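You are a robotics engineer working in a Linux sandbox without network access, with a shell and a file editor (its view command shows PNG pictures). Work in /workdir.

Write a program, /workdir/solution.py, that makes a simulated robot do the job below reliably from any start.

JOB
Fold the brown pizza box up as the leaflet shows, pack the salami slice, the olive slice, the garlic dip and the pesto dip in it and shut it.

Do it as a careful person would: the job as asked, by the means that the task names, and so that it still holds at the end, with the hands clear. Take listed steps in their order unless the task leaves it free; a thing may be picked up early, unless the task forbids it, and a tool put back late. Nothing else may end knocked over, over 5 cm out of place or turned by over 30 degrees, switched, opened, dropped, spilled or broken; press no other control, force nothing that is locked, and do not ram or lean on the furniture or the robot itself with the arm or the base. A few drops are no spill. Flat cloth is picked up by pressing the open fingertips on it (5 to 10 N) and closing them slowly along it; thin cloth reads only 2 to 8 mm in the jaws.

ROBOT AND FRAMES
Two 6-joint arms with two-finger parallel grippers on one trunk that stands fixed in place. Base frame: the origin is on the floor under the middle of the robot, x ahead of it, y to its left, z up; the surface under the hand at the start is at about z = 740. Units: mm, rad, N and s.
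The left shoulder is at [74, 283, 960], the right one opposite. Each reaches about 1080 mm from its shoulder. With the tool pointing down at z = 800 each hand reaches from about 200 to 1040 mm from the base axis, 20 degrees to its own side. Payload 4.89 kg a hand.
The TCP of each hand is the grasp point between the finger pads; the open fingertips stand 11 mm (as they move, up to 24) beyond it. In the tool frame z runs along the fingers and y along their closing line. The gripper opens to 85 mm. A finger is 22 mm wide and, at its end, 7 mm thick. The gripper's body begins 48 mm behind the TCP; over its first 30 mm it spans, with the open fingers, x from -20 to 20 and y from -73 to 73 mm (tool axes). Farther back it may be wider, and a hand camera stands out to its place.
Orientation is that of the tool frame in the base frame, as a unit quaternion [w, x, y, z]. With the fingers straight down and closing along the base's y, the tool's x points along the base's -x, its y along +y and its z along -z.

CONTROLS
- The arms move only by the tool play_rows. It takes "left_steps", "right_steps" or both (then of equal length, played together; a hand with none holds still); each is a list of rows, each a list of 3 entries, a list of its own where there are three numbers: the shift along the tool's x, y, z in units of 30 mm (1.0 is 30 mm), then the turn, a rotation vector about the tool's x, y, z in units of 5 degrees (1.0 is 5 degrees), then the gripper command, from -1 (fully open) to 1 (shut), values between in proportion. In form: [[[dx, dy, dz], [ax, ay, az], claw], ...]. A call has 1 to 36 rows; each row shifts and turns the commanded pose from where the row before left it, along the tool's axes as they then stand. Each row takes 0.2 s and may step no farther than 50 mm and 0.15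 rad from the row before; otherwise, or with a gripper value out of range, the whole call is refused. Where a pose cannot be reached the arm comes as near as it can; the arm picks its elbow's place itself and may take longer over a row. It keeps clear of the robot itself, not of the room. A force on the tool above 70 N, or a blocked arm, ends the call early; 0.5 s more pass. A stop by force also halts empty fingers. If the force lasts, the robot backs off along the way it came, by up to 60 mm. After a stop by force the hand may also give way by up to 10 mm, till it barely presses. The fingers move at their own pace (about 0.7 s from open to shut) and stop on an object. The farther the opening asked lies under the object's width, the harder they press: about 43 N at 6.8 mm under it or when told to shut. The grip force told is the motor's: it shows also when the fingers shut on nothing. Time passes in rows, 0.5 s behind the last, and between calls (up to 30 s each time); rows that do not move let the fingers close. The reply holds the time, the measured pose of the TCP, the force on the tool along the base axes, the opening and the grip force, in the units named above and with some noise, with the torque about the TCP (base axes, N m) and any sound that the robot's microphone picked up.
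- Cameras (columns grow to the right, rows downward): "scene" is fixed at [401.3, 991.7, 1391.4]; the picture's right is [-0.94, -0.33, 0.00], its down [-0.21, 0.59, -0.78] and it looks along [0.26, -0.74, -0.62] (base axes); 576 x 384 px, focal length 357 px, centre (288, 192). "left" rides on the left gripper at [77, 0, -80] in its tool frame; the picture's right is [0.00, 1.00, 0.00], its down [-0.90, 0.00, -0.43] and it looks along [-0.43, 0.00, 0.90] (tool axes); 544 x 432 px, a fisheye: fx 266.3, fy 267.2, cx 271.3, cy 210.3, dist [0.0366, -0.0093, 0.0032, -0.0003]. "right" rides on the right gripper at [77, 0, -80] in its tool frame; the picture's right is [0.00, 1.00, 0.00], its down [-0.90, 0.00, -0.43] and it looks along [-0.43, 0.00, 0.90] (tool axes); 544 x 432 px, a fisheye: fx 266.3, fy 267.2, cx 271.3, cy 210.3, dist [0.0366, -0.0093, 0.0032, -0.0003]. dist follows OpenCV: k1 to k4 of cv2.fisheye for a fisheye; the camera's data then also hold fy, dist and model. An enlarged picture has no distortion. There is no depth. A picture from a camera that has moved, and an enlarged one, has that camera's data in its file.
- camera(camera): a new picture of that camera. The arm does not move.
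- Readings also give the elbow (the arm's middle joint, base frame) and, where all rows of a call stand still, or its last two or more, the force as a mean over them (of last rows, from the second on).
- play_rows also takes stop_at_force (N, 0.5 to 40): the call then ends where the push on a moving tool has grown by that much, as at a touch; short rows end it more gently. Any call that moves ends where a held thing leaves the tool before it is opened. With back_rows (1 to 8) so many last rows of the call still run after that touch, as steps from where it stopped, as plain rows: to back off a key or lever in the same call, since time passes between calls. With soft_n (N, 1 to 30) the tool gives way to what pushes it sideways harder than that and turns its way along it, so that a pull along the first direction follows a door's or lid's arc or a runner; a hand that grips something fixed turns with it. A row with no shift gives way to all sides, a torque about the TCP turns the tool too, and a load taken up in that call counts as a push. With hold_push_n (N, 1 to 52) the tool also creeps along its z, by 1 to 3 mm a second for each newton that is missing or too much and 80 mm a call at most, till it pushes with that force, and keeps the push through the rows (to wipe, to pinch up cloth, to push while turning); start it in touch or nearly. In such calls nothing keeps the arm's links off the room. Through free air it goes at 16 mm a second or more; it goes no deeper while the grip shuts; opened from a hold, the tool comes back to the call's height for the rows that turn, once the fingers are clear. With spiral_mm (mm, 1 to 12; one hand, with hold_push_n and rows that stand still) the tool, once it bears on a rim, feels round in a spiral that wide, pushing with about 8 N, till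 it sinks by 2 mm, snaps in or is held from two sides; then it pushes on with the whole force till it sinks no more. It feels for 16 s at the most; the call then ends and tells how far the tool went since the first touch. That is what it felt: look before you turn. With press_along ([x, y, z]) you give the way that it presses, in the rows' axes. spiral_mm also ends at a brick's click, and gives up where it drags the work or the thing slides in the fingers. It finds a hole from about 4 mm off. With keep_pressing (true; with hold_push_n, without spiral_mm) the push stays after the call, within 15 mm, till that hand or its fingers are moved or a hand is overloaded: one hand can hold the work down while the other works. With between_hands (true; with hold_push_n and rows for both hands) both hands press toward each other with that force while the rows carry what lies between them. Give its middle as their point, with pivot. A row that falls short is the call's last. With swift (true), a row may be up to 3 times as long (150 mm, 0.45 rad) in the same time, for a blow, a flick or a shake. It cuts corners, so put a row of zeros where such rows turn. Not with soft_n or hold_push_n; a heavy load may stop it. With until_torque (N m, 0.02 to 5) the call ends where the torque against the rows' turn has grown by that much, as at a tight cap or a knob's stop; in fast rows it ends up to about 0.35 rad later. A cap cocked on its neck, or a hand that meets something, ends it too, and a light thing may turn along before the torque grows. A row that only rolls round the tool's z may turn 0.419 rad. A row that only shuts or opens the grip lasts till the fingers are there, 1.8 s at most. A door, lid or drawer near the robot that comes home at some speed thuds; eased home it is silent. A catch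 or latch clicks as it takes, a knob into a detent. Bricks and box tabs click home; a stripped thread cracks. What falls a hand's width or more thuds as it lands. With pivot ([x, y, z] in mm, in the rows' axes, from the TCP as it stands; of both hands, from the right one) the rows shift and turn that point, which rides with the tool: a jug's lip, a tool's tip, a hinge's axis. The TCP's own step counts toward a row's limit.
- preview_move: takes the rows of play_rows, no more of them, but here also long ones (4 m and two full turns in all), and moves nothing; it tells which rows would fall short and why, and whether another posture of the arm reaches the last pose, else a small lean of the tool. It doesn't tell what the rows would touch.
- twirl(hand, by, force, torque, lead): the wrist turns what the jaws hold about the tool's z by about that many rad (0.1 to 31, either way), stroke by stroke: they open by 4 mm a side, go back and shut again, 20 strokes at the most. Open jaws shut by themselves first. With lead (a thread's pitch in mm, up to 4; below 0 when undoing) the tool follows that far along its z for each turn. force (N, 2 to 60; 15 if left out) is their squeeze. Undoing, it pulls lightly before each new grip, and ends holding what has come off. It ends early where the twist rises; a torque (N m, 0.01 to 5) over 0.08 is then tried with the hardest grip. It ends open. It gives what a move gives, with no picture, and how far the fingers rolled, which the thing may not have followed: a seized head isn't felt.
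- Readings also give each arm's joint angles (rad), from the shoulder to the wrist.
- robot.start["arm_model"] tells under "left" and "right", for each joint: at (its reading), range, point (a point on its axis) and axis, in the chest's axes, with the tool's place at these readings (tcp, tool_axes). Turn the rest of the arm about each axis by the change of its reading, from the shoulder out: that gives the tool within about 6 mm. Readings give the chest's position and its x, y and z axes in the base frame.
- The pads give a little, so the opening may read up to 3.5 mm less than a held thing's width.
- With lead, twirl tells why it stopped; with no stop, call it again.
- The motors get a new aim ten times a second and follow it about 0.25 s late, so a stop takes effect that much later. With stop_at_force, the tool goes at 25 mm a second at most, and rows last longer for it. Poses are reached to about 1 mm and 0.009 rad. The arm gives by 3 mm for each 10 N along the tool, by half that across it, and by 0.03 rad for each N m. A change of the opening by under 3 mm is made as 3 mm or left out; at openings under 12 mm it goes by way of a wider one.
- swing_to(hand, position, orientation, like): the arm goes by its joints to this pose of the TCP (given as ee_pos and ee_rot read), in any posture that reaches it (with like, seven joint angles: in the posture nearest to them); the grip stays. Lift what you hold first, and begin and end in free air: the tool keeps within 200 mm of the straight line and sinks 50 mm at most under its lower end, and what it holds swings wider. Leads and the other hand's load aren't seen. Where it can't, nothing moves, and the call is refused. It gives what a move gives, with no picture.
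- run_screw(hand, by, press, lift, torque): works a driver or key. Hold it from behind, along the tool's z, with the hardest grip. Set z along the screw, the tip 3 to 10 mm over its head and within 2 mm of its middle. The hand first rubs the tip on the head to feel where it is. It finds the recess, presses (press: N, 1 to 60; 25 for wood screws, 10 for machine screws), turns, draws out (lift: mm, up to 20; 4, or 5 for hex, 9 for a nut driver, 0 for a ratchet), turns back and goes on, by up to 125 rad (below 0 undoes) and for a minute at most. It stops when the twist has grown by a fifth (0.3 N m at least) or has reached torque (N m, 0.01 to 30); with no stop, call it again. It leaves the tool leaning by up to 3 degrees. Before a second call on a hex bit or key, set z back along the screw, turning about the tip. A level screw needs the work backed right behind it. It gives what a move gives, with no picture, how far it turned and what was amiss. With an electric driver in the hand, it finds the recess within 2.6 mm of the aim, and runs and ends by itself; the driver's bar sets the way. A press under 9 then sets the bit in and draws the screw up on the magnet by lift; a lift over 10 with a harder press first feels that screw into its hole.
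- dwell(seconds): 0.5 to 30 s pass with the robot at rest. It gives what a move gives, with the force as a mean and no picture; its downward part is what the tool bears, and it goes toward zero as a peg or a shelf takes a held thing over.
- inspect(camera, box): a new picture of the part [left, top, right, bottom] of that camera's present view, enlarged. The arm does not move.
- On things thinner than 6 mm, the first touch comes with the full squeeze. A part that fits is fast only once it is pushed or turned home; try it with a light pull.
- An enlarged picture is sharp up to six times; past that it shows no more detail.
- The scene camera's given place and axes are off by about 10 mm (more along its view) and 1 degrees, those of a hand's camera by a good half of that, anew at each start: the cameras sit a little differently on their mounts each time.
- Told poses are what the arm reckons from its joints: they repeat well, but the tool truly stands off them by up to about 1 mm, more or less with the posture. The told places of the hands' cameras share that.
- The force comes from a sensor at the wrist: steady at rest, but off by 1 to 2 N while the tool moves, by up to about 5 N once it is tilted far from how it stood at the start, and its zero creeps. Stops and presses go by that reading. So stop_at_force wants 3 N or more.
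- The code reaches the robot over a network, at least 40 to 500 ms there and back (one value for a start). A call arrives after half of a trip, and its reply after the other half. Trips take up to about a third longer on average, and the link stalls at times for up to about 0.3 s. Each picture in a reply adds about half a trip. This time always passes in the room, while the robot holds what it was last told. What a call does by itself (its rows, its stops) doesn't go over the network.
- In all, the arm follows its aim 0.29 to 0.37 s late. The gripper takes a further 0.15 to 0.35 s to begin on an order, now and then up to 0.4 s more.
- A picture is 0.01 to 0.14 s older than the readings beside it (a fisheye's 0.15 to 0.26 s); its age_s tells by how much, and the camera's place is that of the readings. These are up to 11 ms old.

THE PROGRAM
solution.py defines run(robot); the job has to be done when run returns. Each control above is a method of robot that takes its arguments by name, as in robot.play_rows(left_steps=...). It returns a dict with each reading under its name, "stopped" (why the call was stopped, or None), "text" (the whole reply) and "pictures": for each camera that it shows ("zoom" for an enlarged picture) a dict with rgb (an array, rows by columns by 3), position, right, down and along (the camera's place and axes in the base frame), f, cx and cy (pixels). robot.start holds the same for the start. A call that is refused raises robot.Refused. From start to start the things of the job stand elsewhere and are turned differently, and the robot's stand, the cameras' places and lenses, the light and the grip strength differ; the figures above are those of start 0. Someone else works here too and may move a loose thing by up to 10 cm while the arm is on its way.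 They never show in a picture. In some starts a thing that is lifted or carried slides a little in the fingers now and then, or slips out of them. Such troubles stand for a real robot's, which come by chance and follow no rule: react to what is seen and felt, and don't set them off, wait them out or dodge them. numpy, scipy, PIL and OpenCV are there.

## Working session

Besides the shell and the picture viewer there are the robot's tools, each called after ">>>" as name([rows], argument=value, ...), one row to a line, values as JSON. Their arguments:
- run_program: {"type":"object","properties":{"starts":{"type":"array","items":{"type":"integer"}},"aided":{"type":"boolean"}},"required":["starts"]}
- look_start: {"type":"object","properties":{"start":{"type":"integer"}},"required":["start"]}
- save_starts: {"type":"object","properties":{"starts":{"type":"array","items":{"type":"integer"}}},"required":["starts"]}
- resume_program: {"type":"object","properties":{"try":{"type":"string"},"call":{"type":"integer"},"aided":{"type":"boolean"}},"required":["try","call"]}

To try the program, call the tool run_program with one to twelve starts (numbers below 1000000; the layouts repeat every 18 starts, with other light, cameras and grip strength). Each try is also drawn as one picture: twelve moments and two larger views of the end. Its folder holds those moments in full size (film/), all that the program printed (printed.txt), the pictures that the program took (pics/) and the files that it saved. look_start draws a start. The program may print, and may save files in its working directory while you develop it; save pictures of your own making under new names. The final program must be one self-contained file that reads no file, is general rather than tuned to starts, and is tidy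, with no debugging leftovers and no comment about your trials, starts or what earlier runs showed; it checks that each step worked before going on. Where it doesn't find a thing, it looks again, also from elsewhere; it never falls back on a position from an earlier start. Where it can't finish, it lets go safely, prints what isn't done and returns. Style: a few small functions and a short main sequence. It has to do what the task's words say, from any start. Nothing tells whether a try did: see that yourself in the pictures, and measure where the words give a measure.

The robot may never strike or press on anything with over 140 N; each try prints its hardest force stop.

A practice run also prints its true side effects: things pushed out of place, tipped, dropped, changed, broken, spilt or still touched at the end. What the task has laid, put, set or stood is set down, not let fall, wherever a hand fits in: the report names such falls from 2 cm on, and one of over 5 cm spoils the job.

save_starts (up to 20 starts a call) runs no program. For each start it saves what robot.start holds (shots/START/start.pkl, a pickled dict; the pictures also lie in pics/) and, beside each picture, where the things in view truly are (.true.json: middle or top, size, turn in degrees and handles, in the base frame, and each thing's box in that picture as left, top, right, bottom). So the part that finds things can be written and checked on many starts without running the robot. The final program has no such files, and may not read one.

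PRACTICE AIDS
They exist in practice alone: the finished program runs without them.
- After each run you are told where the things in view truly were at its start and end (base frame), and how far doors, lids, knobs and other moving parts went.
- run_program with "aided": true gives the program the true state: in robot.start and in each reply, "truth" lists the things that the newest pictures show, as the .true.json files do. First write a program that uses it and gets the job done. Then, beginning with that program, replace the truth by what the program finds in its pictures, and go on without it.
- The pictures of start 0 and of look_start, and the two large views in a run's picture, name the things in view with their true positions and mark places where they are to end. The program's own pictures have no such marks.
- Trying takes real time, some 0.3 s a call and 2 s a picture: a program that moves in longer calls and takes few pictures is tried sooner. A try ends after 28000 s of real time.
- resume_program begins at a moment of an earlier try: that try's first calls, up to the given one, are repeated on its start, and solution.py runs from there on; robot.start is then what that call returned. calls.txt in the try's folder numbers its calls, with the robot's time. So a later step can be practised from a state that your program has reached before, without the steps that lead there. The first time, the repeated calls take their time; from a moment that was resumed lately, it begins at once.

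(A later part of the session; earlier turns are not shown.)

```bash
cd /workdir; cat src/b_model.py | sed -n '/seeing the box/,$p'
```

```text
# ---------------------------------------------------------------- seeing the box

Fit = namedtuple('Fit', 'score good place folds mount')


def project(picture, points):
    """The pixels of points in a hand's picture, whose mount is the camera's shift and turn from its told place."""
    told = np.column_stack([picture[axis] for axis in ('right', 'down', 'along')])
    turn = Rotation.from_rotvec(picture['mount'][3:], degrees=True).as_matrix()
    x, y, z = np.moveaxis(((points - picture['position']) @ told - picture['mount'][:3]) @ turn, -1, 0)
    radius = np.hypot(x, y) + 1e-9
    angle = np.arctan2(radius, z)
    scale = angle * np.polyval([*picture['dist'][::-1], 1], np.minimum(angle, 1.6) ** 2) / radius
    return np.stack([picture['cx'] + picture['f'] * x * scale, picture['cy'] + picture['fy'] * y * scale], -1)


def sample(image, pixels):
    pixels = pixels.astype(np.float32)
    return cv2.remap(np.float32(image), pixels[..., 0], pixels[..., 1], cv2.INTER_LINEAR)


def plan_view(picture, middle, half, step, image=None):
    """A picture drawn onto the level square around a point, rows along x; also each pixel's place."""
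    ticks = np.arange(-half, half + .01, step)
    points = middle + np.stack(np.meshgrid(ticks, ticks, [0], indexing='ij'), -1)[:, :, 0]
    return sample(picture['rgb'] if image is None else image, project(picture, points)), points


def box_mask(picture, place, folds, zoom=1):
    """The part of a picture that the box should cover."""
    mask, frames = np.zeros(np.multiply(picture['rgb'].shape[:2], zoom), np.uint8), panel_frames(place, folds)
    for name, part in PANELS.items():
        rings = np.int32(((project(picture, placed(frames[name], part.outline)) + .5) * zoom - .5) * 16)
        for polygon in (*rings, *np.stack([*rings, *np.roll(rings, 1, 1)[::-1]], 1)):
            cv2.fillPoly(mask, [polygon], 1, shift=4)
    return mask


def silhouette(picture, place, folds):
    """The points on the box's outline in a picture: their panels, flat places, pixels and outward normals."""
    frames, found = panel_frames(place, folds), []
    for name, part in PANELS.items():
        pixels = project(picture, placed(frames[name], part.outline))
        along = np.roll(pixels, 1, 1) - np.roll(pixels, -1, 1)
        normals = along[..., ::-1] * [1, -1] / (np.linalg.norm(along, axis=-1, keepdims=True) + 1e-9)
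        found += [(np.full(pixels.shape[:2], name), part.outline, pixels, sign * normals) for sign in (1, -1)]
    names, points, pixels, normals = (np.concatenate(column, 1) for column in zip(*found))
    mask = box_mask(picture, place, folds, 3)
    covered = [sample(mask, (pixels + normals * out) * 3 + 1) > .5 for out in (-2, .8, 3, 6)]
    keep = covered[0] & ~np.any(covered[1:], 0)
    return names[keep], points[keep], pixels[keep], normals[keep]


def card_edges(picture, pixels, normals, reach):
    """How far along each normal the warm colour of the card ends, and whether it does so clearly."""
    steps = np.arange(-reach - 3, reach + 3.1, .5)
    rgb = 8 + sample(cv2.GaussianBlur(np.float32(picture['rgb']), (0, 0), .7),
                     pixels[:, None] + normals[:, None] * steps[:, None])
    warmth, tint, light = rgb[..., 0] - rgb[..., 2], rgb[..., 0] / rgb[..., 2], rgb.sum(-1)
    fall = warmth[:, 3:-7] - warmth[:, 7:-3]
    card_ends = (tint[:, :-10] > 1.15) & (fall > 4 + .007 * light[:, :-10])
    if reach > 3:                                       # a wide search must not take shade or a gripper for the edge
        card_ends &= (tint[:, :-10] > 1.05 * tint[:, 10:]) & (light[:, 10:] > .2 * light[:, :-10])
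    peaks = (card_ends[:, 1:-1] & (fall[:, 1:-1] >= np.maximum(fall[:, :-2], fall[:, 2:]))) * fall[:, 1:-1]
    peak = peaks.argmax(1)
    a, b, c = (fall[np.arange(len(fall)), peak + k] for k in range(3))
    return steps[peak + 6] + .25 * (a - c) / np.minimum(a - 2 * b + c, -1e-6), peaks.any(1)


def outline_pairs(picture, place, folds, reach):
    """Pairs points of the box's outline with edges in the picture; also tells how many it tried."""
    names, points, pixels, normals = silhouette(picture, place, folds)
    if len(names) == 0:
        return (names, points, pixels, normals), 0
    offset, clear = card_edges(picture, pixels, normals, reach)
    return (names[clear], points[clear], (pixels + normals * offset[:, None])[clear], normals[clear]), len(names)


def fit_box(pictures, place, folds, calibrate=False):
    """Fits the box's place, its folds that are not locked and maybe the camera's mount to its outline."""
    loose = [name for name in folds if folds[name] != TRAY.get(name) and 'ear' not in name.split()]
    first = np.r_[place, [folds[name] for name in loose], pictures[0]['mount'] if calibrate else []]
    spread = np.r_[20, 20, 8, [4] * len(loose), [5, 5, 5, .5, .5, .5] if calibrate else []]

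    def unpack(values):
        mounted = [{**picture, 'mount': values[-6:]} for picture in pictures] if calibrate else pictures
        return mounted, values[:3], {**folds, **dict(zip(loose, values[3:]))}

    def misses(values, pairs, scale):
        mounted, *state = unpack(values)
        frames, result = panel_frames(*state), [(values - first) / spread]
        for picture, (names, points, edges, normals) in zip(mounted, pairs):
            world = np.zeros_like(points)
            for name in np.unique(names):
                world[names == name] = placed(frames[name], points[names == name])
            miss = ((project(picture, world) - edges) * normals).sum(1)
            result.append(miss / (1 + (miss / scale) ** 2) ** .45)
        return np.concatenate(result)

    values = first
    for reach in 14, 7, 4, 2, 2:
        mounted, *state = unpack(values)
        pairs, tried = zip(*(outline_pairs(picture, *state, reach) for picture in mounted))
        values = least_squares(misses, values, args=(pairs, reach / 4), x_scale=spread, max_nfev=8).x
    mounted, *state = unpack(values)
    hits = (np.abs(misses(values, pairs, np.inf)[len(values):]) < 1.5).sum()
    return Fit(2 * hits - sum(tried), hits > max(120, .5 * sum(tried)), *state, mounted[0]['mount'])


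def seek_box(picture, place, folds):
    """The place at which the box, as it would look at a given place, best covers what has the colour of card."""
    middle = vec(*place[:2], TABLE_Z)
    rgb, points = plan_view(picture, middle, 850, 5)
    card = np.float32(np.clip(rgb @ vec(2, -1, -1) / (rgb.sum(-1) + 20) - .12, -.13, .13) * (rgb.max(-1) > 35))
    shape, best = plan_view(picture, middle, 450, 5, box_mask(picture, place, folds))[0], (-np.inf,)
    for turn in range(-48, 49, 3):
        inside = cv2.warpAffine(shape, cv2.getRotationMatrix2D((90, 90), turn, 1), shape.shape)
        rim = cv2.dilate(inside, np.ones((11, 11))) - inside
        scores = cv2.matchTemplate(card, inside / (inside.sum() + 1) - rim / (rim.sum() + 1), cv2.TM_CCORR)
        i, j = np.unravel_index(scores.argmax(), scores.shape)
        best = max(best, (scores[i, j], *points[i + 90, j + 90, :2], place[2] + turn))
    return vec(*best[1:])


def locate(picture, place, folds, wanted):
    """The best fit among the box with the wanted folds, with lesser ones, and shoved to another place."""
    def folded(share):
        return {**folds, **{name: angle - (1 - share) * (angle - folds.get(name, 0)) for name, angle in wanted.items()}}

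    best = fit_box([picture], place, folded(1))
    others = [fit_box([picture], place, folded(share)) for share in (.6, .3, 0) if wanted]
    others.append(fit_box([picture], seek_box(picture, place, folded(1)), folded(1)))
    rival = max(others, key=lambda fit: fit.score)
    return rival if rival.score > best.score + 20 else best


def free_table(picture, place):
    """The x of the green table's near edge, and the y up to which things stand beyond the flat blank's front."""
    rgb, points = plan_view(picture, vec(*place[:2], TABLE_Z), 460, 2)
    blank = plan_view(picture, vec(*place[:2], TABLE_Z), 460, 2, box_mask(picture, place, {}))[0] > .5
    red, green, _ = np.moveaxis(cv2.GaussianBlur(rgb, (0, 0), 1.2) + 8, -1, 0)
    bare = (red / green < .83 * np.median((red / green)[blank])) & (green > 30)
    x, y = points[:, 0, 0], points[0, :, 1]
    edge = x[np.argmax(cv2.medianBlur(np.uint8(bare), 5).sum(1) > 40)]
    taken = ~bare & (cv2.dilate(np.uint8(blank), np.ones((9, 9))) == 0)
    taken = cv2.morphologyEx(np.uint8(taken[(x > edge + 12) & (x < edge + 230)]), cv2.MORPH_OPEN, np.ones((5, 5)))
    return edge, y[taken.any(0) & (y < place[1] - 170)].max(initial=y[0])
```

View /workdir/dev/m.png

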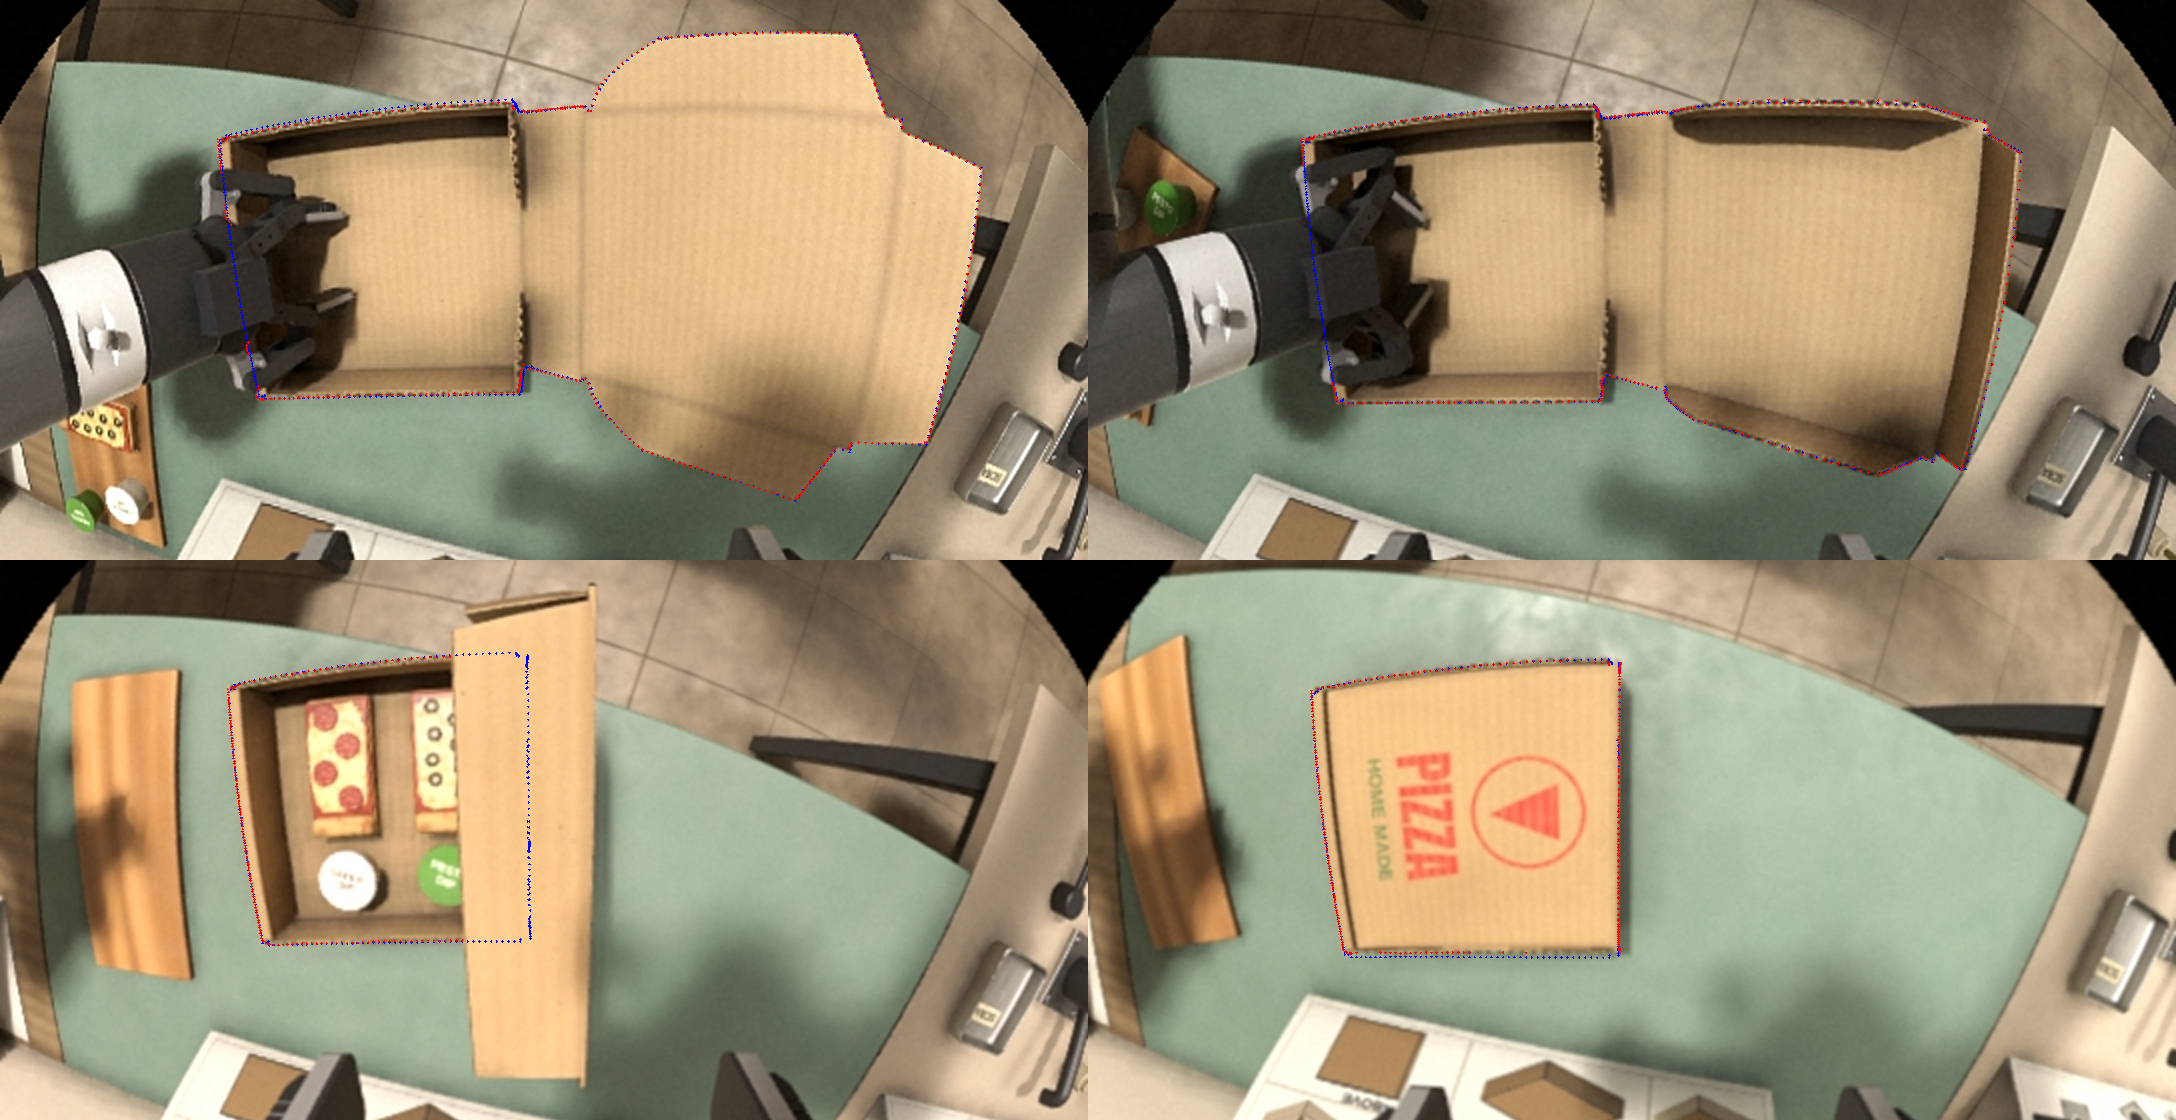

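```bash
cd /workdir; ls; ls src dev; wc -l src/*; cat src/a_base.py
```

```text
dev
old
pics
runs
shots
solution.py
src
start0
dev:
D0.pkl
D1.pkl
V.py
avg.npy
cam.py
data.py
exp.py
exp15.py
f0.py
f1.py
f2.py
f3.py
f4.py
fake.py
g1.py
glob.pkl
ik.py
k1.py
lib0.py
lib1.py
lib2.py
lib2_039.py
m.png
m2.png
mont.py
mounts.pkl
o0.txt
o1.txt
par.sh
r2.py
r3.py
r4.py
r5.py
r6.py
reach.py
sheet.py
sheet_left0.png
sheet_left1.png
sheet_right0.png
sheet_right1.png
sheet_scene0.png
sheet_scene1.png
sum.py
tab.py
v0.py
v1.py
v10.py
v2.py
v3.py
v4.py
v5.py
v6.py
v7.py
v8.py
v9.py

src:
a_base.py
b_model.py
b_see.py
b_truth.py
c_steps.py
exp.py
  196 src/a_base.py
  210 src/b_model.py
   52 src/b_see.py
   83 src/b_truth.py
  442 src/c_steps.py
   13 src/exp.py
  996 total
"""Folds the pizza box as its leaflet shows, packs the slices and the dips into it and shuts it.

Lengths are in mm and angles in degrees. Most poses are given in the box's frame: its origin is on
the table under the middle of the base, X points away from the robot, Y toward the lid and Z up.
A pose is (TCP, tool axes, opening of the jaws).
"""
import re
from collections import namedtuple

import cv2
import numpy as np
from scipy.optimize import least_squares
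from scipy.spatial.transform import Rotation

LEFT, RIGHT = HANDS = 'left', 'right'
NEAR, FAR = FRONT, BACK = -1, 1
TABLE_Z = 740.
OPEN = 85.
DOWN = np.diag([-1., 1., -1.])


class Unfinished(Exception):
    """A step has not worked and cannot be put right."""


# ---------------------------------------------------------------- geometry

def vec(*values):
    return np.array(values, float)


def sin(angle):
    return np.sin(np.radians(angle))


def cos(angle):
    return np.cos(np.radians(angle))


def rot(axis, angle):
    return Rotation.from_euler(axis, angle, degrees=True).as_matrix()


def tool_axes(x, z):
    return np.column_stack([x, np.cross(z, x), z])


def tip_length(opening):
    """How far the fingertips stand beyond the TCP."""
    return np.sqrt(57 ** 2 - (opening / 2 - 5.2) ** 2) - 32.3


def tips_at(point, axes, opening, finger=0):
    """The pose that puts the middle between the fingertips, or one finger's inner edge, at a point."""
    return point - axes @ vec(0, finger * opening / 2, tip_length(opening)), axes, opening


def moved(pose, x=0, y=0, z=0):
    return pose[0] + vec(x, y, z), pose[1], pose[2]


def drawn_back(pose, distance):
    return pose[0] - pose[1][:, 2] * distance, pose[1], pose[2]


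def jaws(pose, opening):
    return pose[0], pose[1], opening


# ---------------------------------------------------------------- the arms

class Bot:
    """The robot, with the poses that its hands were last sent to and what is known of the box."""

    def __init__(self, robot):
        self.robot, self.last = robot, robot.start
        self.place = np.zeros(3)                        # x, y and yaw of the box
        self.folds = {}                                 # angles of the panels that are not flat
        self.mount = {hand: np.zeros(6) for hand in HANDS}
        self.aim = {hand: self.reading(hand) for hand in HANDS}
        self.gap = {hand: min(OPEN, self.opening(hand)) for hand in HANDS}

    def opening(self, hand):
        return self.last[hand + '_opening']

    def reading(self, hand):
        w, x, y, z = self.last[hand + '_ee_rot']
        return vec(*self.last[hand + '_ee_pos']), Rotation.from_quat([x, y, z, w]).as_matrix()

    def frame(self):
        return vec(*self.place[:2], TABLE_Z), rot('z', self.place[2])

    def to_base(self, pose):
        origin, axes = self.frame()
        return origin + axes @ pose[0], axes @ pose[1], pose[2]

    def to_box(self, pose):
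        origin, axes = self.frame()
        return axes.T @ (pose[0] - origin), axes.T @ pose[1], pose[2]

    def pose(self, hand):
        return self.to_box((*self.aim[hand], self.gap[hand]))

    def force(self, hand):
        return self.frame()[1].T @ vec(*self.last[hand + '_contact_force'])

    def rows(self, hand, poses, step, turn):
        """Cuts a path into rows; each comes with the pose, in the base frame, at which it ends."""
        (p0, r0), w0, rows = self.aim[hand], self.gap[hand], []
        for p1, r1, w1 in map(self.to_base, poses):
            twist = Rotation.from_matrix(r0.T @ r1).as_rotvec()
            n = int(np.ceil(max(1, np.linalg.norm(p1 - p0) / step, np.linalg.norm(twist) / turn)))
            axes = [r0 @ Rotation.from_rotvec(twist * i / n).as_matrix() for i in range(n + 1)]
            for i in range(1, n + 1):
                gap = float(np.clip(w0 + (w1 - w0) * i / n, 0, OPEN))
                row = [(axes[i - 1].T @ (p1 - p0) / n / 30).tolist(),
                       (np.degrees(twist) / n / 5).tolist(), 1 - 2 * gap / OPEN]
                rows.append((row, (p0 + (p1 - p0) * i / n, axes[i], gap)))
            p0, r0, w0 = p1, r1, w1
        return rows

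    def play(self, rows, **options):
        """Plays one call of rows for each hand in rows; returns how many were left out by a stop."""
        self.last = self.robot.play_rows(
            **{hand + '_steps': [row for row, _ in rows[hand]] for hand in rows}, **options)
        text, left_out = self.last['text'], 0
        stop = re.search(r'stopped in row (\d+)', text)
        for hand, steps in rows.items():
            left_out = max(0, len(steps) - int(stop[1]) + 1) if stop else 0
            p, axes, self.gap[hand] = steps[-max(1, left_out)][1]
            self.aim[hand] = self.reading(hand) if 'out of reach' in text else (p, axes)
        if self.last['stopped']:
            self.aim = {hand: self.reading(hand) for hand in HANDS}
            if 'passed its limit' in text or 'blocked' in text:
                raise Unfinished('an arm ran into something')
        return left_out

    def path(self, hand, poses, step=40, turn=.13, **options):
        """Moves a hand through poses. Card that springs off the fingers does not end the move."""
        rows = self.rows(hand, poses, step, turn)
        for first in range(0, len(rows), 36):
            call = rows[first:first + 36]
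            left_out = self.play({hand: call}, **options)
            if 'held thing left' in self.last['text']:
                rest = rows[first + len(call) - max(1, left_out):]
                return self.path(hand, [self.to_box(pose) for _, pose in rest], 48, .148, **options)
            if self.last['stopped']:
                return

    def go(self, hand, *poses):
        """Moves a hand through free air and goes on from where it has truly arrived."""
        self.path(hand, poses)
        (p, axes), (aim_p, aim_axes) = self.reading(hand), self.aim[hand]
        if np.linalg.norm(p - aim_p) > 12:
            raise Unfinished(f'the {hand} hand does not reach far enough')
        askew = Rotation.from_matrix(aim_axes.T @ axes).magnitude() > .01
        self.aim[hand] = p, axes if askew else aim_axes

    def touch(self, hand, depth, force):
        """Lowers a hand until it touches; returns whether it did."""
        self.path(hand, [moved(self.pose(hand), z=-depth)], stop_at_force=force)
        return bool(self.last['stopped'])

    def stay(self, hand, rows, opening=None, **options):
        pose = self.pose(hand)
        self.path(hand, [pose if opening is None else jaws(pose, opening)] * rows, **options)

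    def dwell(self, seconds):
        self.last = self.robot.dwell(seconds=seconds)

    def rise(self, hand, height):
        """Takes a hand straight up, off whatever it presses on."""
        self.path(hand, [moved(self.pose(hand), z=40)])
        self.aim[hand] = self.reading(hand)[0], self.aim[hand][1]
        pose = self.pose(hand)
        self.go(hand, moved(pose, z=max(0, height - pose[0][2])))


def toward(hand):
    return 1 if hand == LEFT else -1


def park(bot, hand):
    bot.rise(hand, 170)
    bot.go(hand, (vec(-80, 230 * toward(hand), 200), *bot.pose(hand)[1:]))


def hold(bot, hand, y, opening):
    """Pins the base to the table with two spread fingertips, leaning away from the other hand."""
    axes = rot('x', -25 * toward(hand)) @ rot('z', -90 * toward(hand)) @ DOWN
    pose = tips_at(vec(0, y, 3), axes, opening)
    bot.go(hand, moved(pose, z=100), moved(pose, z=9))
    if not bot.touch(hand, 20, 5):
        raise Unfinished('the base is not where it was seen')
    bot.stay(hand, 5, hold_push_n=45, keep_pressing=True, press_along=(axes.T @ vec(0, 0, -1)).tolist())
```

```bash
cd /workdir; cat src/b_model.py src/b_see.py
```

```text
# ---------------------------------------------------------------- the box

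SIDE = {NEAR: 'near', FAR: 'far'}
END = {FRONT: 'front', BACK: 'back'}
Panel = namedtuple('Panel', 'parent hinge out outline')


def panel(parent, hinge, out, corners):
    """A panel of the flat blank: a point of its crease, the way out from that, and its outline on both faces."""
    ring = vec(*corners, corners[0])
    outline = np.vstack([np.linspace(a, b, int(np.linalg.norm(b - a) / 4) + 1, endpoint=False)
                         for a, b in zip(ring, ring[1:])])
    return Panel(parent, vec(*hinge, 1.5), vec(*out, 0), np.stack([np.insert(outline, 2, z, 1) for z in (0, 3)]))


def mirrored(*corners):
    return [*corners, *((-x, y) for x, y in corners[::-1])]


def box_panels():
    panels = {
        'base': panel(None, (0, 0), (0, 1), mirrored((91.5, -96.5), (91.5, 96.5))),
        'front wall': panel('base', (0, -96.5), (0, -1), mirrored((91, -96.5), (91, -146.5))),
        'wall top': panel('front wall', (0, -146.5), (0, -1), mirrored((88.5, -146.5), (88.5, -153.5))),
        'inner wall': panel('wall top', (0, -153.5), (0, -1), mirrored((88.5, -153.5), (86, -201.5))),
        'back wall': panel('base', (0, 96.5), (0, 1), mirrored((91, 96.5), (91, 146.5))),
        'lid': panel('back wall', (0, 146.5), (0, 1), mirrored((88, 146.5), (88, 329.5))),
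        'flap': panel('lid', (0, 329.5), (0, 1), mirrored((82, 329.5), (71, 370)))}
    for side, name in SIDE.items():
        def add(part, parent, hinge, out, *corners):
            panels[f'{name} {part}'] = panel(parent, hinge, out, [(side * x, y) for x, y in corners])

        add('tab', 'inner wall', (0, -201.5), (0, -1), (33.5, -201.5), (66.5, -201.5), (66.5, -204.5), (33.5, -204.5))
        add('side', 'base', (side * 91.5, 0), (side, 0), (91.5, -93.2), (141.2, -93.2), (141.2, 93.2), (91.5, 93.2))
        for end, tip in (FRONT, 154), (BACK, 151):
            corners = (94.3, 93.2), (139.3, 93.2), (139.3, tip - 19.5), (129, tip), (94.3, tip)
            add(f'{END[end]} ear', f'{name} side', (0, end * 93.2), (0, end), *((x, end * y) for x, y in corners))
        add('wing', 'lid', (side * 87, 0), (side, 0),
            (87, 152.5), (98, 157), (108.5, 165.5), (119.5, 181), (128.8, 198), (128.8, 305.8), (87, 322.3))
    return panels


PANELS = box_panels()
TRAY = {'near side': 90, 'far side': 90, 'near front ear': 90, 'far front ear': 90,
        'front wall': 89.5, 'wall top': 88, 'inner wall': 91.5}             # locked once the tabs are in
SHUT = {'back wall': 87.5, 'lid': 92.3, 'flap': 87}


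def panel_frames(place, folds):
    """For each panel the turn and the shift that take a point of the flat blank into the base frame."""
    frames = {None: (rot('z', place[2]), vec(*place[:2], TABLE_Z))}
    for name, part in PANELS.items():
        turn = Rotation.from_rotvec(np.cross(part.out, [0, 0, folds.get(name, 0)]), degrees=True).as_matrix()
        axes, origin = frames[part.parent]
        frames[name] = axes @ turn, origin + axes @ (part.hinge - turn @ part.hinge)
    return frames


def placed(frame, points):
    return points @ frame[0].T + frame[1]


# ---------------------------------------------------------------- seeing the box

Fit = namedtuple('Fit', 'score good place folds mount')


def project(picture, points):
    """The pixels of points in a hand's picture, whose mount is the camera's shift and turn from its told place."""
    told = np.column_stack([picture[axis] for axis in ('right', 'down', 'along')])
    turn = Rotation.from_rotvec(picture['mount'][3:], degrees=True).as_matrix()
    x, y, z = np.moveaxis(((points - picture['position']) @ told - picture['mount'][:3]) @ turn, -1, 0)
    radius = np.hypot(x, y) + 1e-9
    angle = np.arctan2(radius, z)
    scale = angle * np.polyval([*picture['dist'][::-1], 1], np.minimum(angle, 1.6) ** 2) / radius
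    return np.stack([picture['cx'] + picture['f'] * x * scale, picture['cy'] + picture['fy'] * y * scale], -1)


def sample(image, pixels):
    pixels = pixels.astype(np.float32)
    return cv2.remap(np.float32(image), pixels[..., 0], pixels[..., 1], cv2.INTER_LINEAR)


def plan_view(picture, middle, half, step, image=None):
    """A picture drawn onto the level square around a point, rows along x; also each pixel's place."""
    ticks = np.arange(-half, half + .01, step)
    points = middle + np.stack(np.meshgrid(ticks, ticks, [0], indexing='ij'), -1)[:, :, 0]
    return sample(picture['rgb'] if image is None else image, project(picture, points)), points


def box_mask(picture, place, folds, zoom=1):
    """The part of a picture that the box should cover."""
    mask, frames = np.zeros(np.multiply(picture['rgb'].shape[:2], zoom), np.uint8), panel_frames(place, folds)
    for name, part in PANELS.items():
        rings = np.int32(((project(picture, placed(frames[name], part.outline)) + .5) * zoom - .5) * 16)
        for polygon in (*rings, *np.stack([*rings, *np.roll(rings, 1, 1)[::-1]], 1)):
            cv2.fillPoly(mask, [polygon], 1, shift=4)
    return mask


def silhouette(picture, place, folds):
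    """The points on the box's outline in a picture: their panels, flat places, pixels and outward normals."""
    frames, found = panel_frames(place, folds), []
    for name, part in PANELS.items():
        pixels = project(picture, placed(frames[name], part.outline))
        along = np.roll(pixels, 1, 1) - np.roll(pixels, -1, 1)
        normals = along[..., ::-1] * [1, -1] / (np.linalg.norm(along, axis=-1, keepdims=True) + 1e-9)
        found += [(np.full(pixels.shape[:2], name), part.outline, pixels, sign * normals) for sign in (1, -1)]
    names, points, pixels, normals = (np.concatenate(column, 1) for column in zip(*found))
    mask = box_mask(picture, place, folds, 3)
    covered = [sample(mask, (pixels + normals * out) * 3 + 1) > .5 for out in (-2, .8, 3, 6)]
    keep = covered[0] & ~np.any(covered[1:], 0)
    return names[keep], points[keep], pixels[keep], normals[keep]


def card_edges(picture, pixels, normals, reach):
    """How far along each normal the warm colour of the card ends, and whether it does so clearly."""
    steps = np.arange(-reach - 3, reach + 3.1, .5)
    rgb = 8 + sample(cv2.GaussianBlur(np.float32(picture['rgb']), (0, 0), .7),
                     pixels[:, None] + normals[:, None] * steps[:, None])
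    warmth, tint, light = rgb[..., 0] - rgb[..., 2], rgb[..., 0] / rgb[..., 2], rgb.sum(-1)
    fall = warmth[:, 3:-7] - warmth[:, 7:-3]
    card_ends = (tint[:, :-10] > 1.15) & (fall > 4 + .007 * light[:, :-10])
    if reach > 3:                                       # a wide search must not take shade or a gripper for the edge
        card_ends &= (tint[:, :-10] > 1.05 * tint[:, 10:]) & (light[:, 10:] > .2 * light[:, :-10])
    peaks = (card_ends[:, 1:-1] & (fall[:, 1:-1] >= np.maximum(fall[:, :-2], fall[:, 2:]))) * fall[:, 1:-1]
    peak = peaks.argmax(1)
    a, b, c = (fall[np.arange(len(fall)), peak + k] for k in range(3))
    return steps[peak + 6] + .25 * (a - c) / np.minimum(a - 2 * b + c, -1e-6), peaks.any(1)


def outline_pairs(picture, place, folds, reach):
    """Pairs points of the box's outline with edges in the picture; also tells how many it tried."""
    names, points, pixels, normals = silhouette(picture, place, folds)
    if len(names) == 0:
        return (names, points, pixels, normals), 0
    offset, clear = card_edges(picture, pixels, normals, reach)
    return (names[clear], points[clear], (pixels + normals * offset[:, None])[clear], normals[clear]), len(names)


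def fit_box(pictures, place, folds, calibrate=False):
    """Fits the box's place, its folds that are not locked and maybe the camera's mount to its outline."""
    loose = [name for name in folds if folds[name] != TRAY.get(name) and 'ear' not in name.split()]
    first = np.r_[place, [folds[name] for name in loose], pictures[0]['mount'] if calibrate else []]
    spread = np.r_[20, 20, 8, [4] * len(loose), [5, 5, 5, .5, .5, .5] if calibrate else []]

    def unpack(values):
        mounted = [{**picture, 'mount': values[-6:]} for picture in pictures] if calibrate else pictures
        return mounted, values[:3], {**folds, **dict(zip(loose, values[3:]))}

    def misses(values, pairs, scale):
        mounted, *state = unpack(values)
        frames, result = panel_frames(*state), [(values - first) / spread]
        for picture, (names, points, edges, normals) in zip(mounted, pairs):
            world = np.zeros_like(points)
            for name in np.unique(names):
                world[names == name] = placed(frames[name], points[names == name])
            miss = ((project(picture, world) - edges) * normals).sum(1)
            result.append(miss / (1 + (miss / scale) ** 2) ** .45)
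        return np.concatenate(result)

    values = first
    for reach in 14, 7, 4, 2, 2:
        mounted, *state = unpack(values)
        pairs, tried = zip(*(outline_pairs(picture, *state, reach) for picture in mounted))
        values = least_squares(misses, values, args=(pairs, reach / 4), x_scale=spread, max_nfev=8).x
    mounted, *state = unpack(values)
    hits = (np.abs(misses(values, pairs, np.inf)[len(values):]) < 1.5).sum()
    return Fit(2 * hits - sum(tried), hits > max(120, .5 * sum(tried)), *state, mounted[0]['mount'])


def seek_box(picture, place, folds):
    """The place at which the box, as it would look at a given place, best covers what has the colour of card."""
    middle = vec(*place[:2], TABLE_Z)
    rgb, points = plan_view(picture, middle, 850, 5)
    card = np.float32(np.clip(rgb @ vec(2, -1, -1) / (rgb.sum(-1) + 20) - .12, -.13, .13) * (rgb.max(-1) > 35))
    shape, best = plan_view(picture, middle, 450, 5, box_mask(picture, place, folds))[0], (-np.inf,)
    for turn in range(-48, 49, 3):
        inside = cv2.warpAffine(shape, cv2.getRotationMatrix2D((90, 90), turn, 1), shape.shape)
        rim = cv2.dilate(inside, np.ones((11, 11))) - inside
        scores = cv2.matchTemplate(card, inside / (inside.sum() + 1) - rim / (rim.sum() + 1), cv2.TM_CCORR)
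        i, j = np.unravel_index(scores.argmax(), scores.shape)
        best = max(best, (scores[i, j], *points[i + 90, j + 90, :2], place[2] + turn))
    return vec(*best[1:])


def locate(picture, place, folds, wanted):
    """The best fit among the box with the wanted folds, with lesser ones, and shoved to another place."""
    def folded(share):
        return {**folds, **{name: angle - (1 - share) * (angle - folds.get(name, 0)) for name, angle in wanted.items()}}

    best = fit_box([picture], place, folded(1))
    others = [fit_box([picture], place, folded(share)) for share in (.6, .3, 0) if wanted]
    others.append(fit_box([picture], seek_box(picture, place, folded(1)), folded(1)))
    rival = max(others, key=lambda fit: fit.score)
    return rival if rival.score > best.score + 20 else best


def free_table(picture, place):
    """The x of the green table's near edge, and the y up to which things stand beyond the flat blank's front."""
    rgb, points = plan_view(picture, vec(*place[:2], TABLE_Z), 460, 2)
    blank = plan_view(picture, vec(*place[:2], TABLE_Z), 460, 2, box_mask(picture, place, {}))[0] > .5
    red, green, _ = np.moveaxis(cv2.GaussianBlur(rgb, (0, 0), 1.2) + 8, -1, 0)
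    bare = (red / green < .83 * np.median((red / green)[blank])) & (green > 30)
    x, y = points[:, 0, 0], points[0, :, 1]
    edge = x[np.argmax(cv2.medianBlur(np.uint8(bare), 5).sum(1) > 40)]
    taken = ~bare & (cv2.dilate(np.uint8(blank), np.ones((9, 9))) == 0)
    taken = cv2.morphologyEx(np.uint8(taken[(x > edge + 12) & (x < edge + 230)]), cv2.MORPH_OPEN, np.ones((5, 5)))
    return edge, y[taken.any(0) & (y < place[1] - 170)].max(initial=y[0])

# ---------------------------------------------------------------- seeing the food

Kind = namedtuple('Kind', 'width top squeeze grip_z tip_z sure')
Food = namedtuple('Food', 'name kind colour spots spot_radius place')
SLICE, DIP = Kind(50, 17.5, 45.5, 9, 4.5, .42), Kind(44, 26, 39, 24, 12, .52)
CHEESE, WHITE, GREEN = ((.32, .6), (.17, .45)), ((.06, .15), (.17, .3)), ((1, .4), (.65, .4))
SALAMI = (-37, -6.7), (-16, 8.7), (4, -9.7), (24, 8.1)
OLIVES = (-38.3, -8.5), (-28.3, 7.3), (-20.3, -7.3), (-11.8, 8), (-1.3, -8.8), (5.2, 10.8), (13, -7.3), (23.2, 11)
FOODS = (Food('salami slice', SLICE, CHEESE, SALAMI, 9.5, (-27, -32)),
         Food('olive slice', SLICE, CHEESE, OLIVES, 4.8, (-27, 40)),
         Food('garlic dip', DIP, WHITE, (), 0, (53, -32)),
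         Food('pesto dip', DIP, GREEN, (), 0, (53, 40)))
Sight = namedtuple('Sight', 'score foot yaw')


def edge_field(image, faint):
    """The direction of edges, whichever side is brighter, as two layers that fade where edges are faint."""
    slopes = cv2.Sobel(image, -1, 1, 0) + 1j * cv2.Sobel(image, -1, 0, 1)
    field = (np.atleast_3d(slopes) ** 2).sum(-1)
    field /= np.abs(field) + faint ** 2
    return np.dstack([field.real, field.imag])


def food_template(food, yaw, step):
    """The edges and the area of the main colour on top of a thing that is turned by yaw."""
    ticks = np.arange(-1, 1.001, 1 / round(food.kind.width * (1.2 if food.spots else .65) / step))
    ticks *= len(ticks) // 2 * step
    x, y = np.moveaxis(np.stack(np.meshgrid(ticks, ticks, indexing='ij'), -1) @ rot('z', yaw)[:2, :2], -1, 0)
    if food.spots:
        rounds = food.spot_radius - np.min([np.hypot(x - a, y - b) for a, b in food.spots], 0)
        outside = np.max([rounds, np.abs(x + 8.5) - 38, np.abs(y) - 20.5], 0)
    else:
        outside = rounds = np.hypot(x, y) - 22
    inside, rim = outside < 0, (outside > 0) & (outside < 4)
    edges = edge_field(rounds, 1) * np.exp(-(rounds / step) ** 2)[..., None]
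    return np.float32(edges / np.linalg.norm(edges, axis=-1).sum()), np.float32(inside / inside.sum() - rim / rim.sum())


def match_food(picture, food, foot, radius, yaws, step):
    """The best match for a thing that stands within radius of the point foot and at its level."""
    templates = [food_template(food, yaw, step) for yaw in (yaws if food.spots else [0])]
    margin = len(templates[0][0]) // 2
    rgb, points = plan_view(picture, foot + vec(0, 0, food.kind.top), (margin + radius // step) * step, step)
    logs = np.log(cv2.GaussianBlur(rgb, (0, 0), .8) + 8)
    off_colour = (logs @ [[-1, 1], [2, 0], [-1, -1]] - food.colour[0]) / food.colour[1]
    layers = np.float32(edge_field(logs, .35)), np.float32(np.exp(-(off_colour ** 2).sum(-1)))
    edges, colour = (np.array([cv2.matchTemplate(layers[k], template[k], cv2.TM_CCORR) for template in templates])
                     for k in (0, 1))
    scores = edges * np.sqrt(np.clip(colour / .3, 0, 1))
    k, i, j = np.unravel_index(scores.argmax(), scores.shape)
    return Sight(scores[k, i, j], vec(*points[i + margin, j + margin, :2], foot[2]), yaws[k])
```

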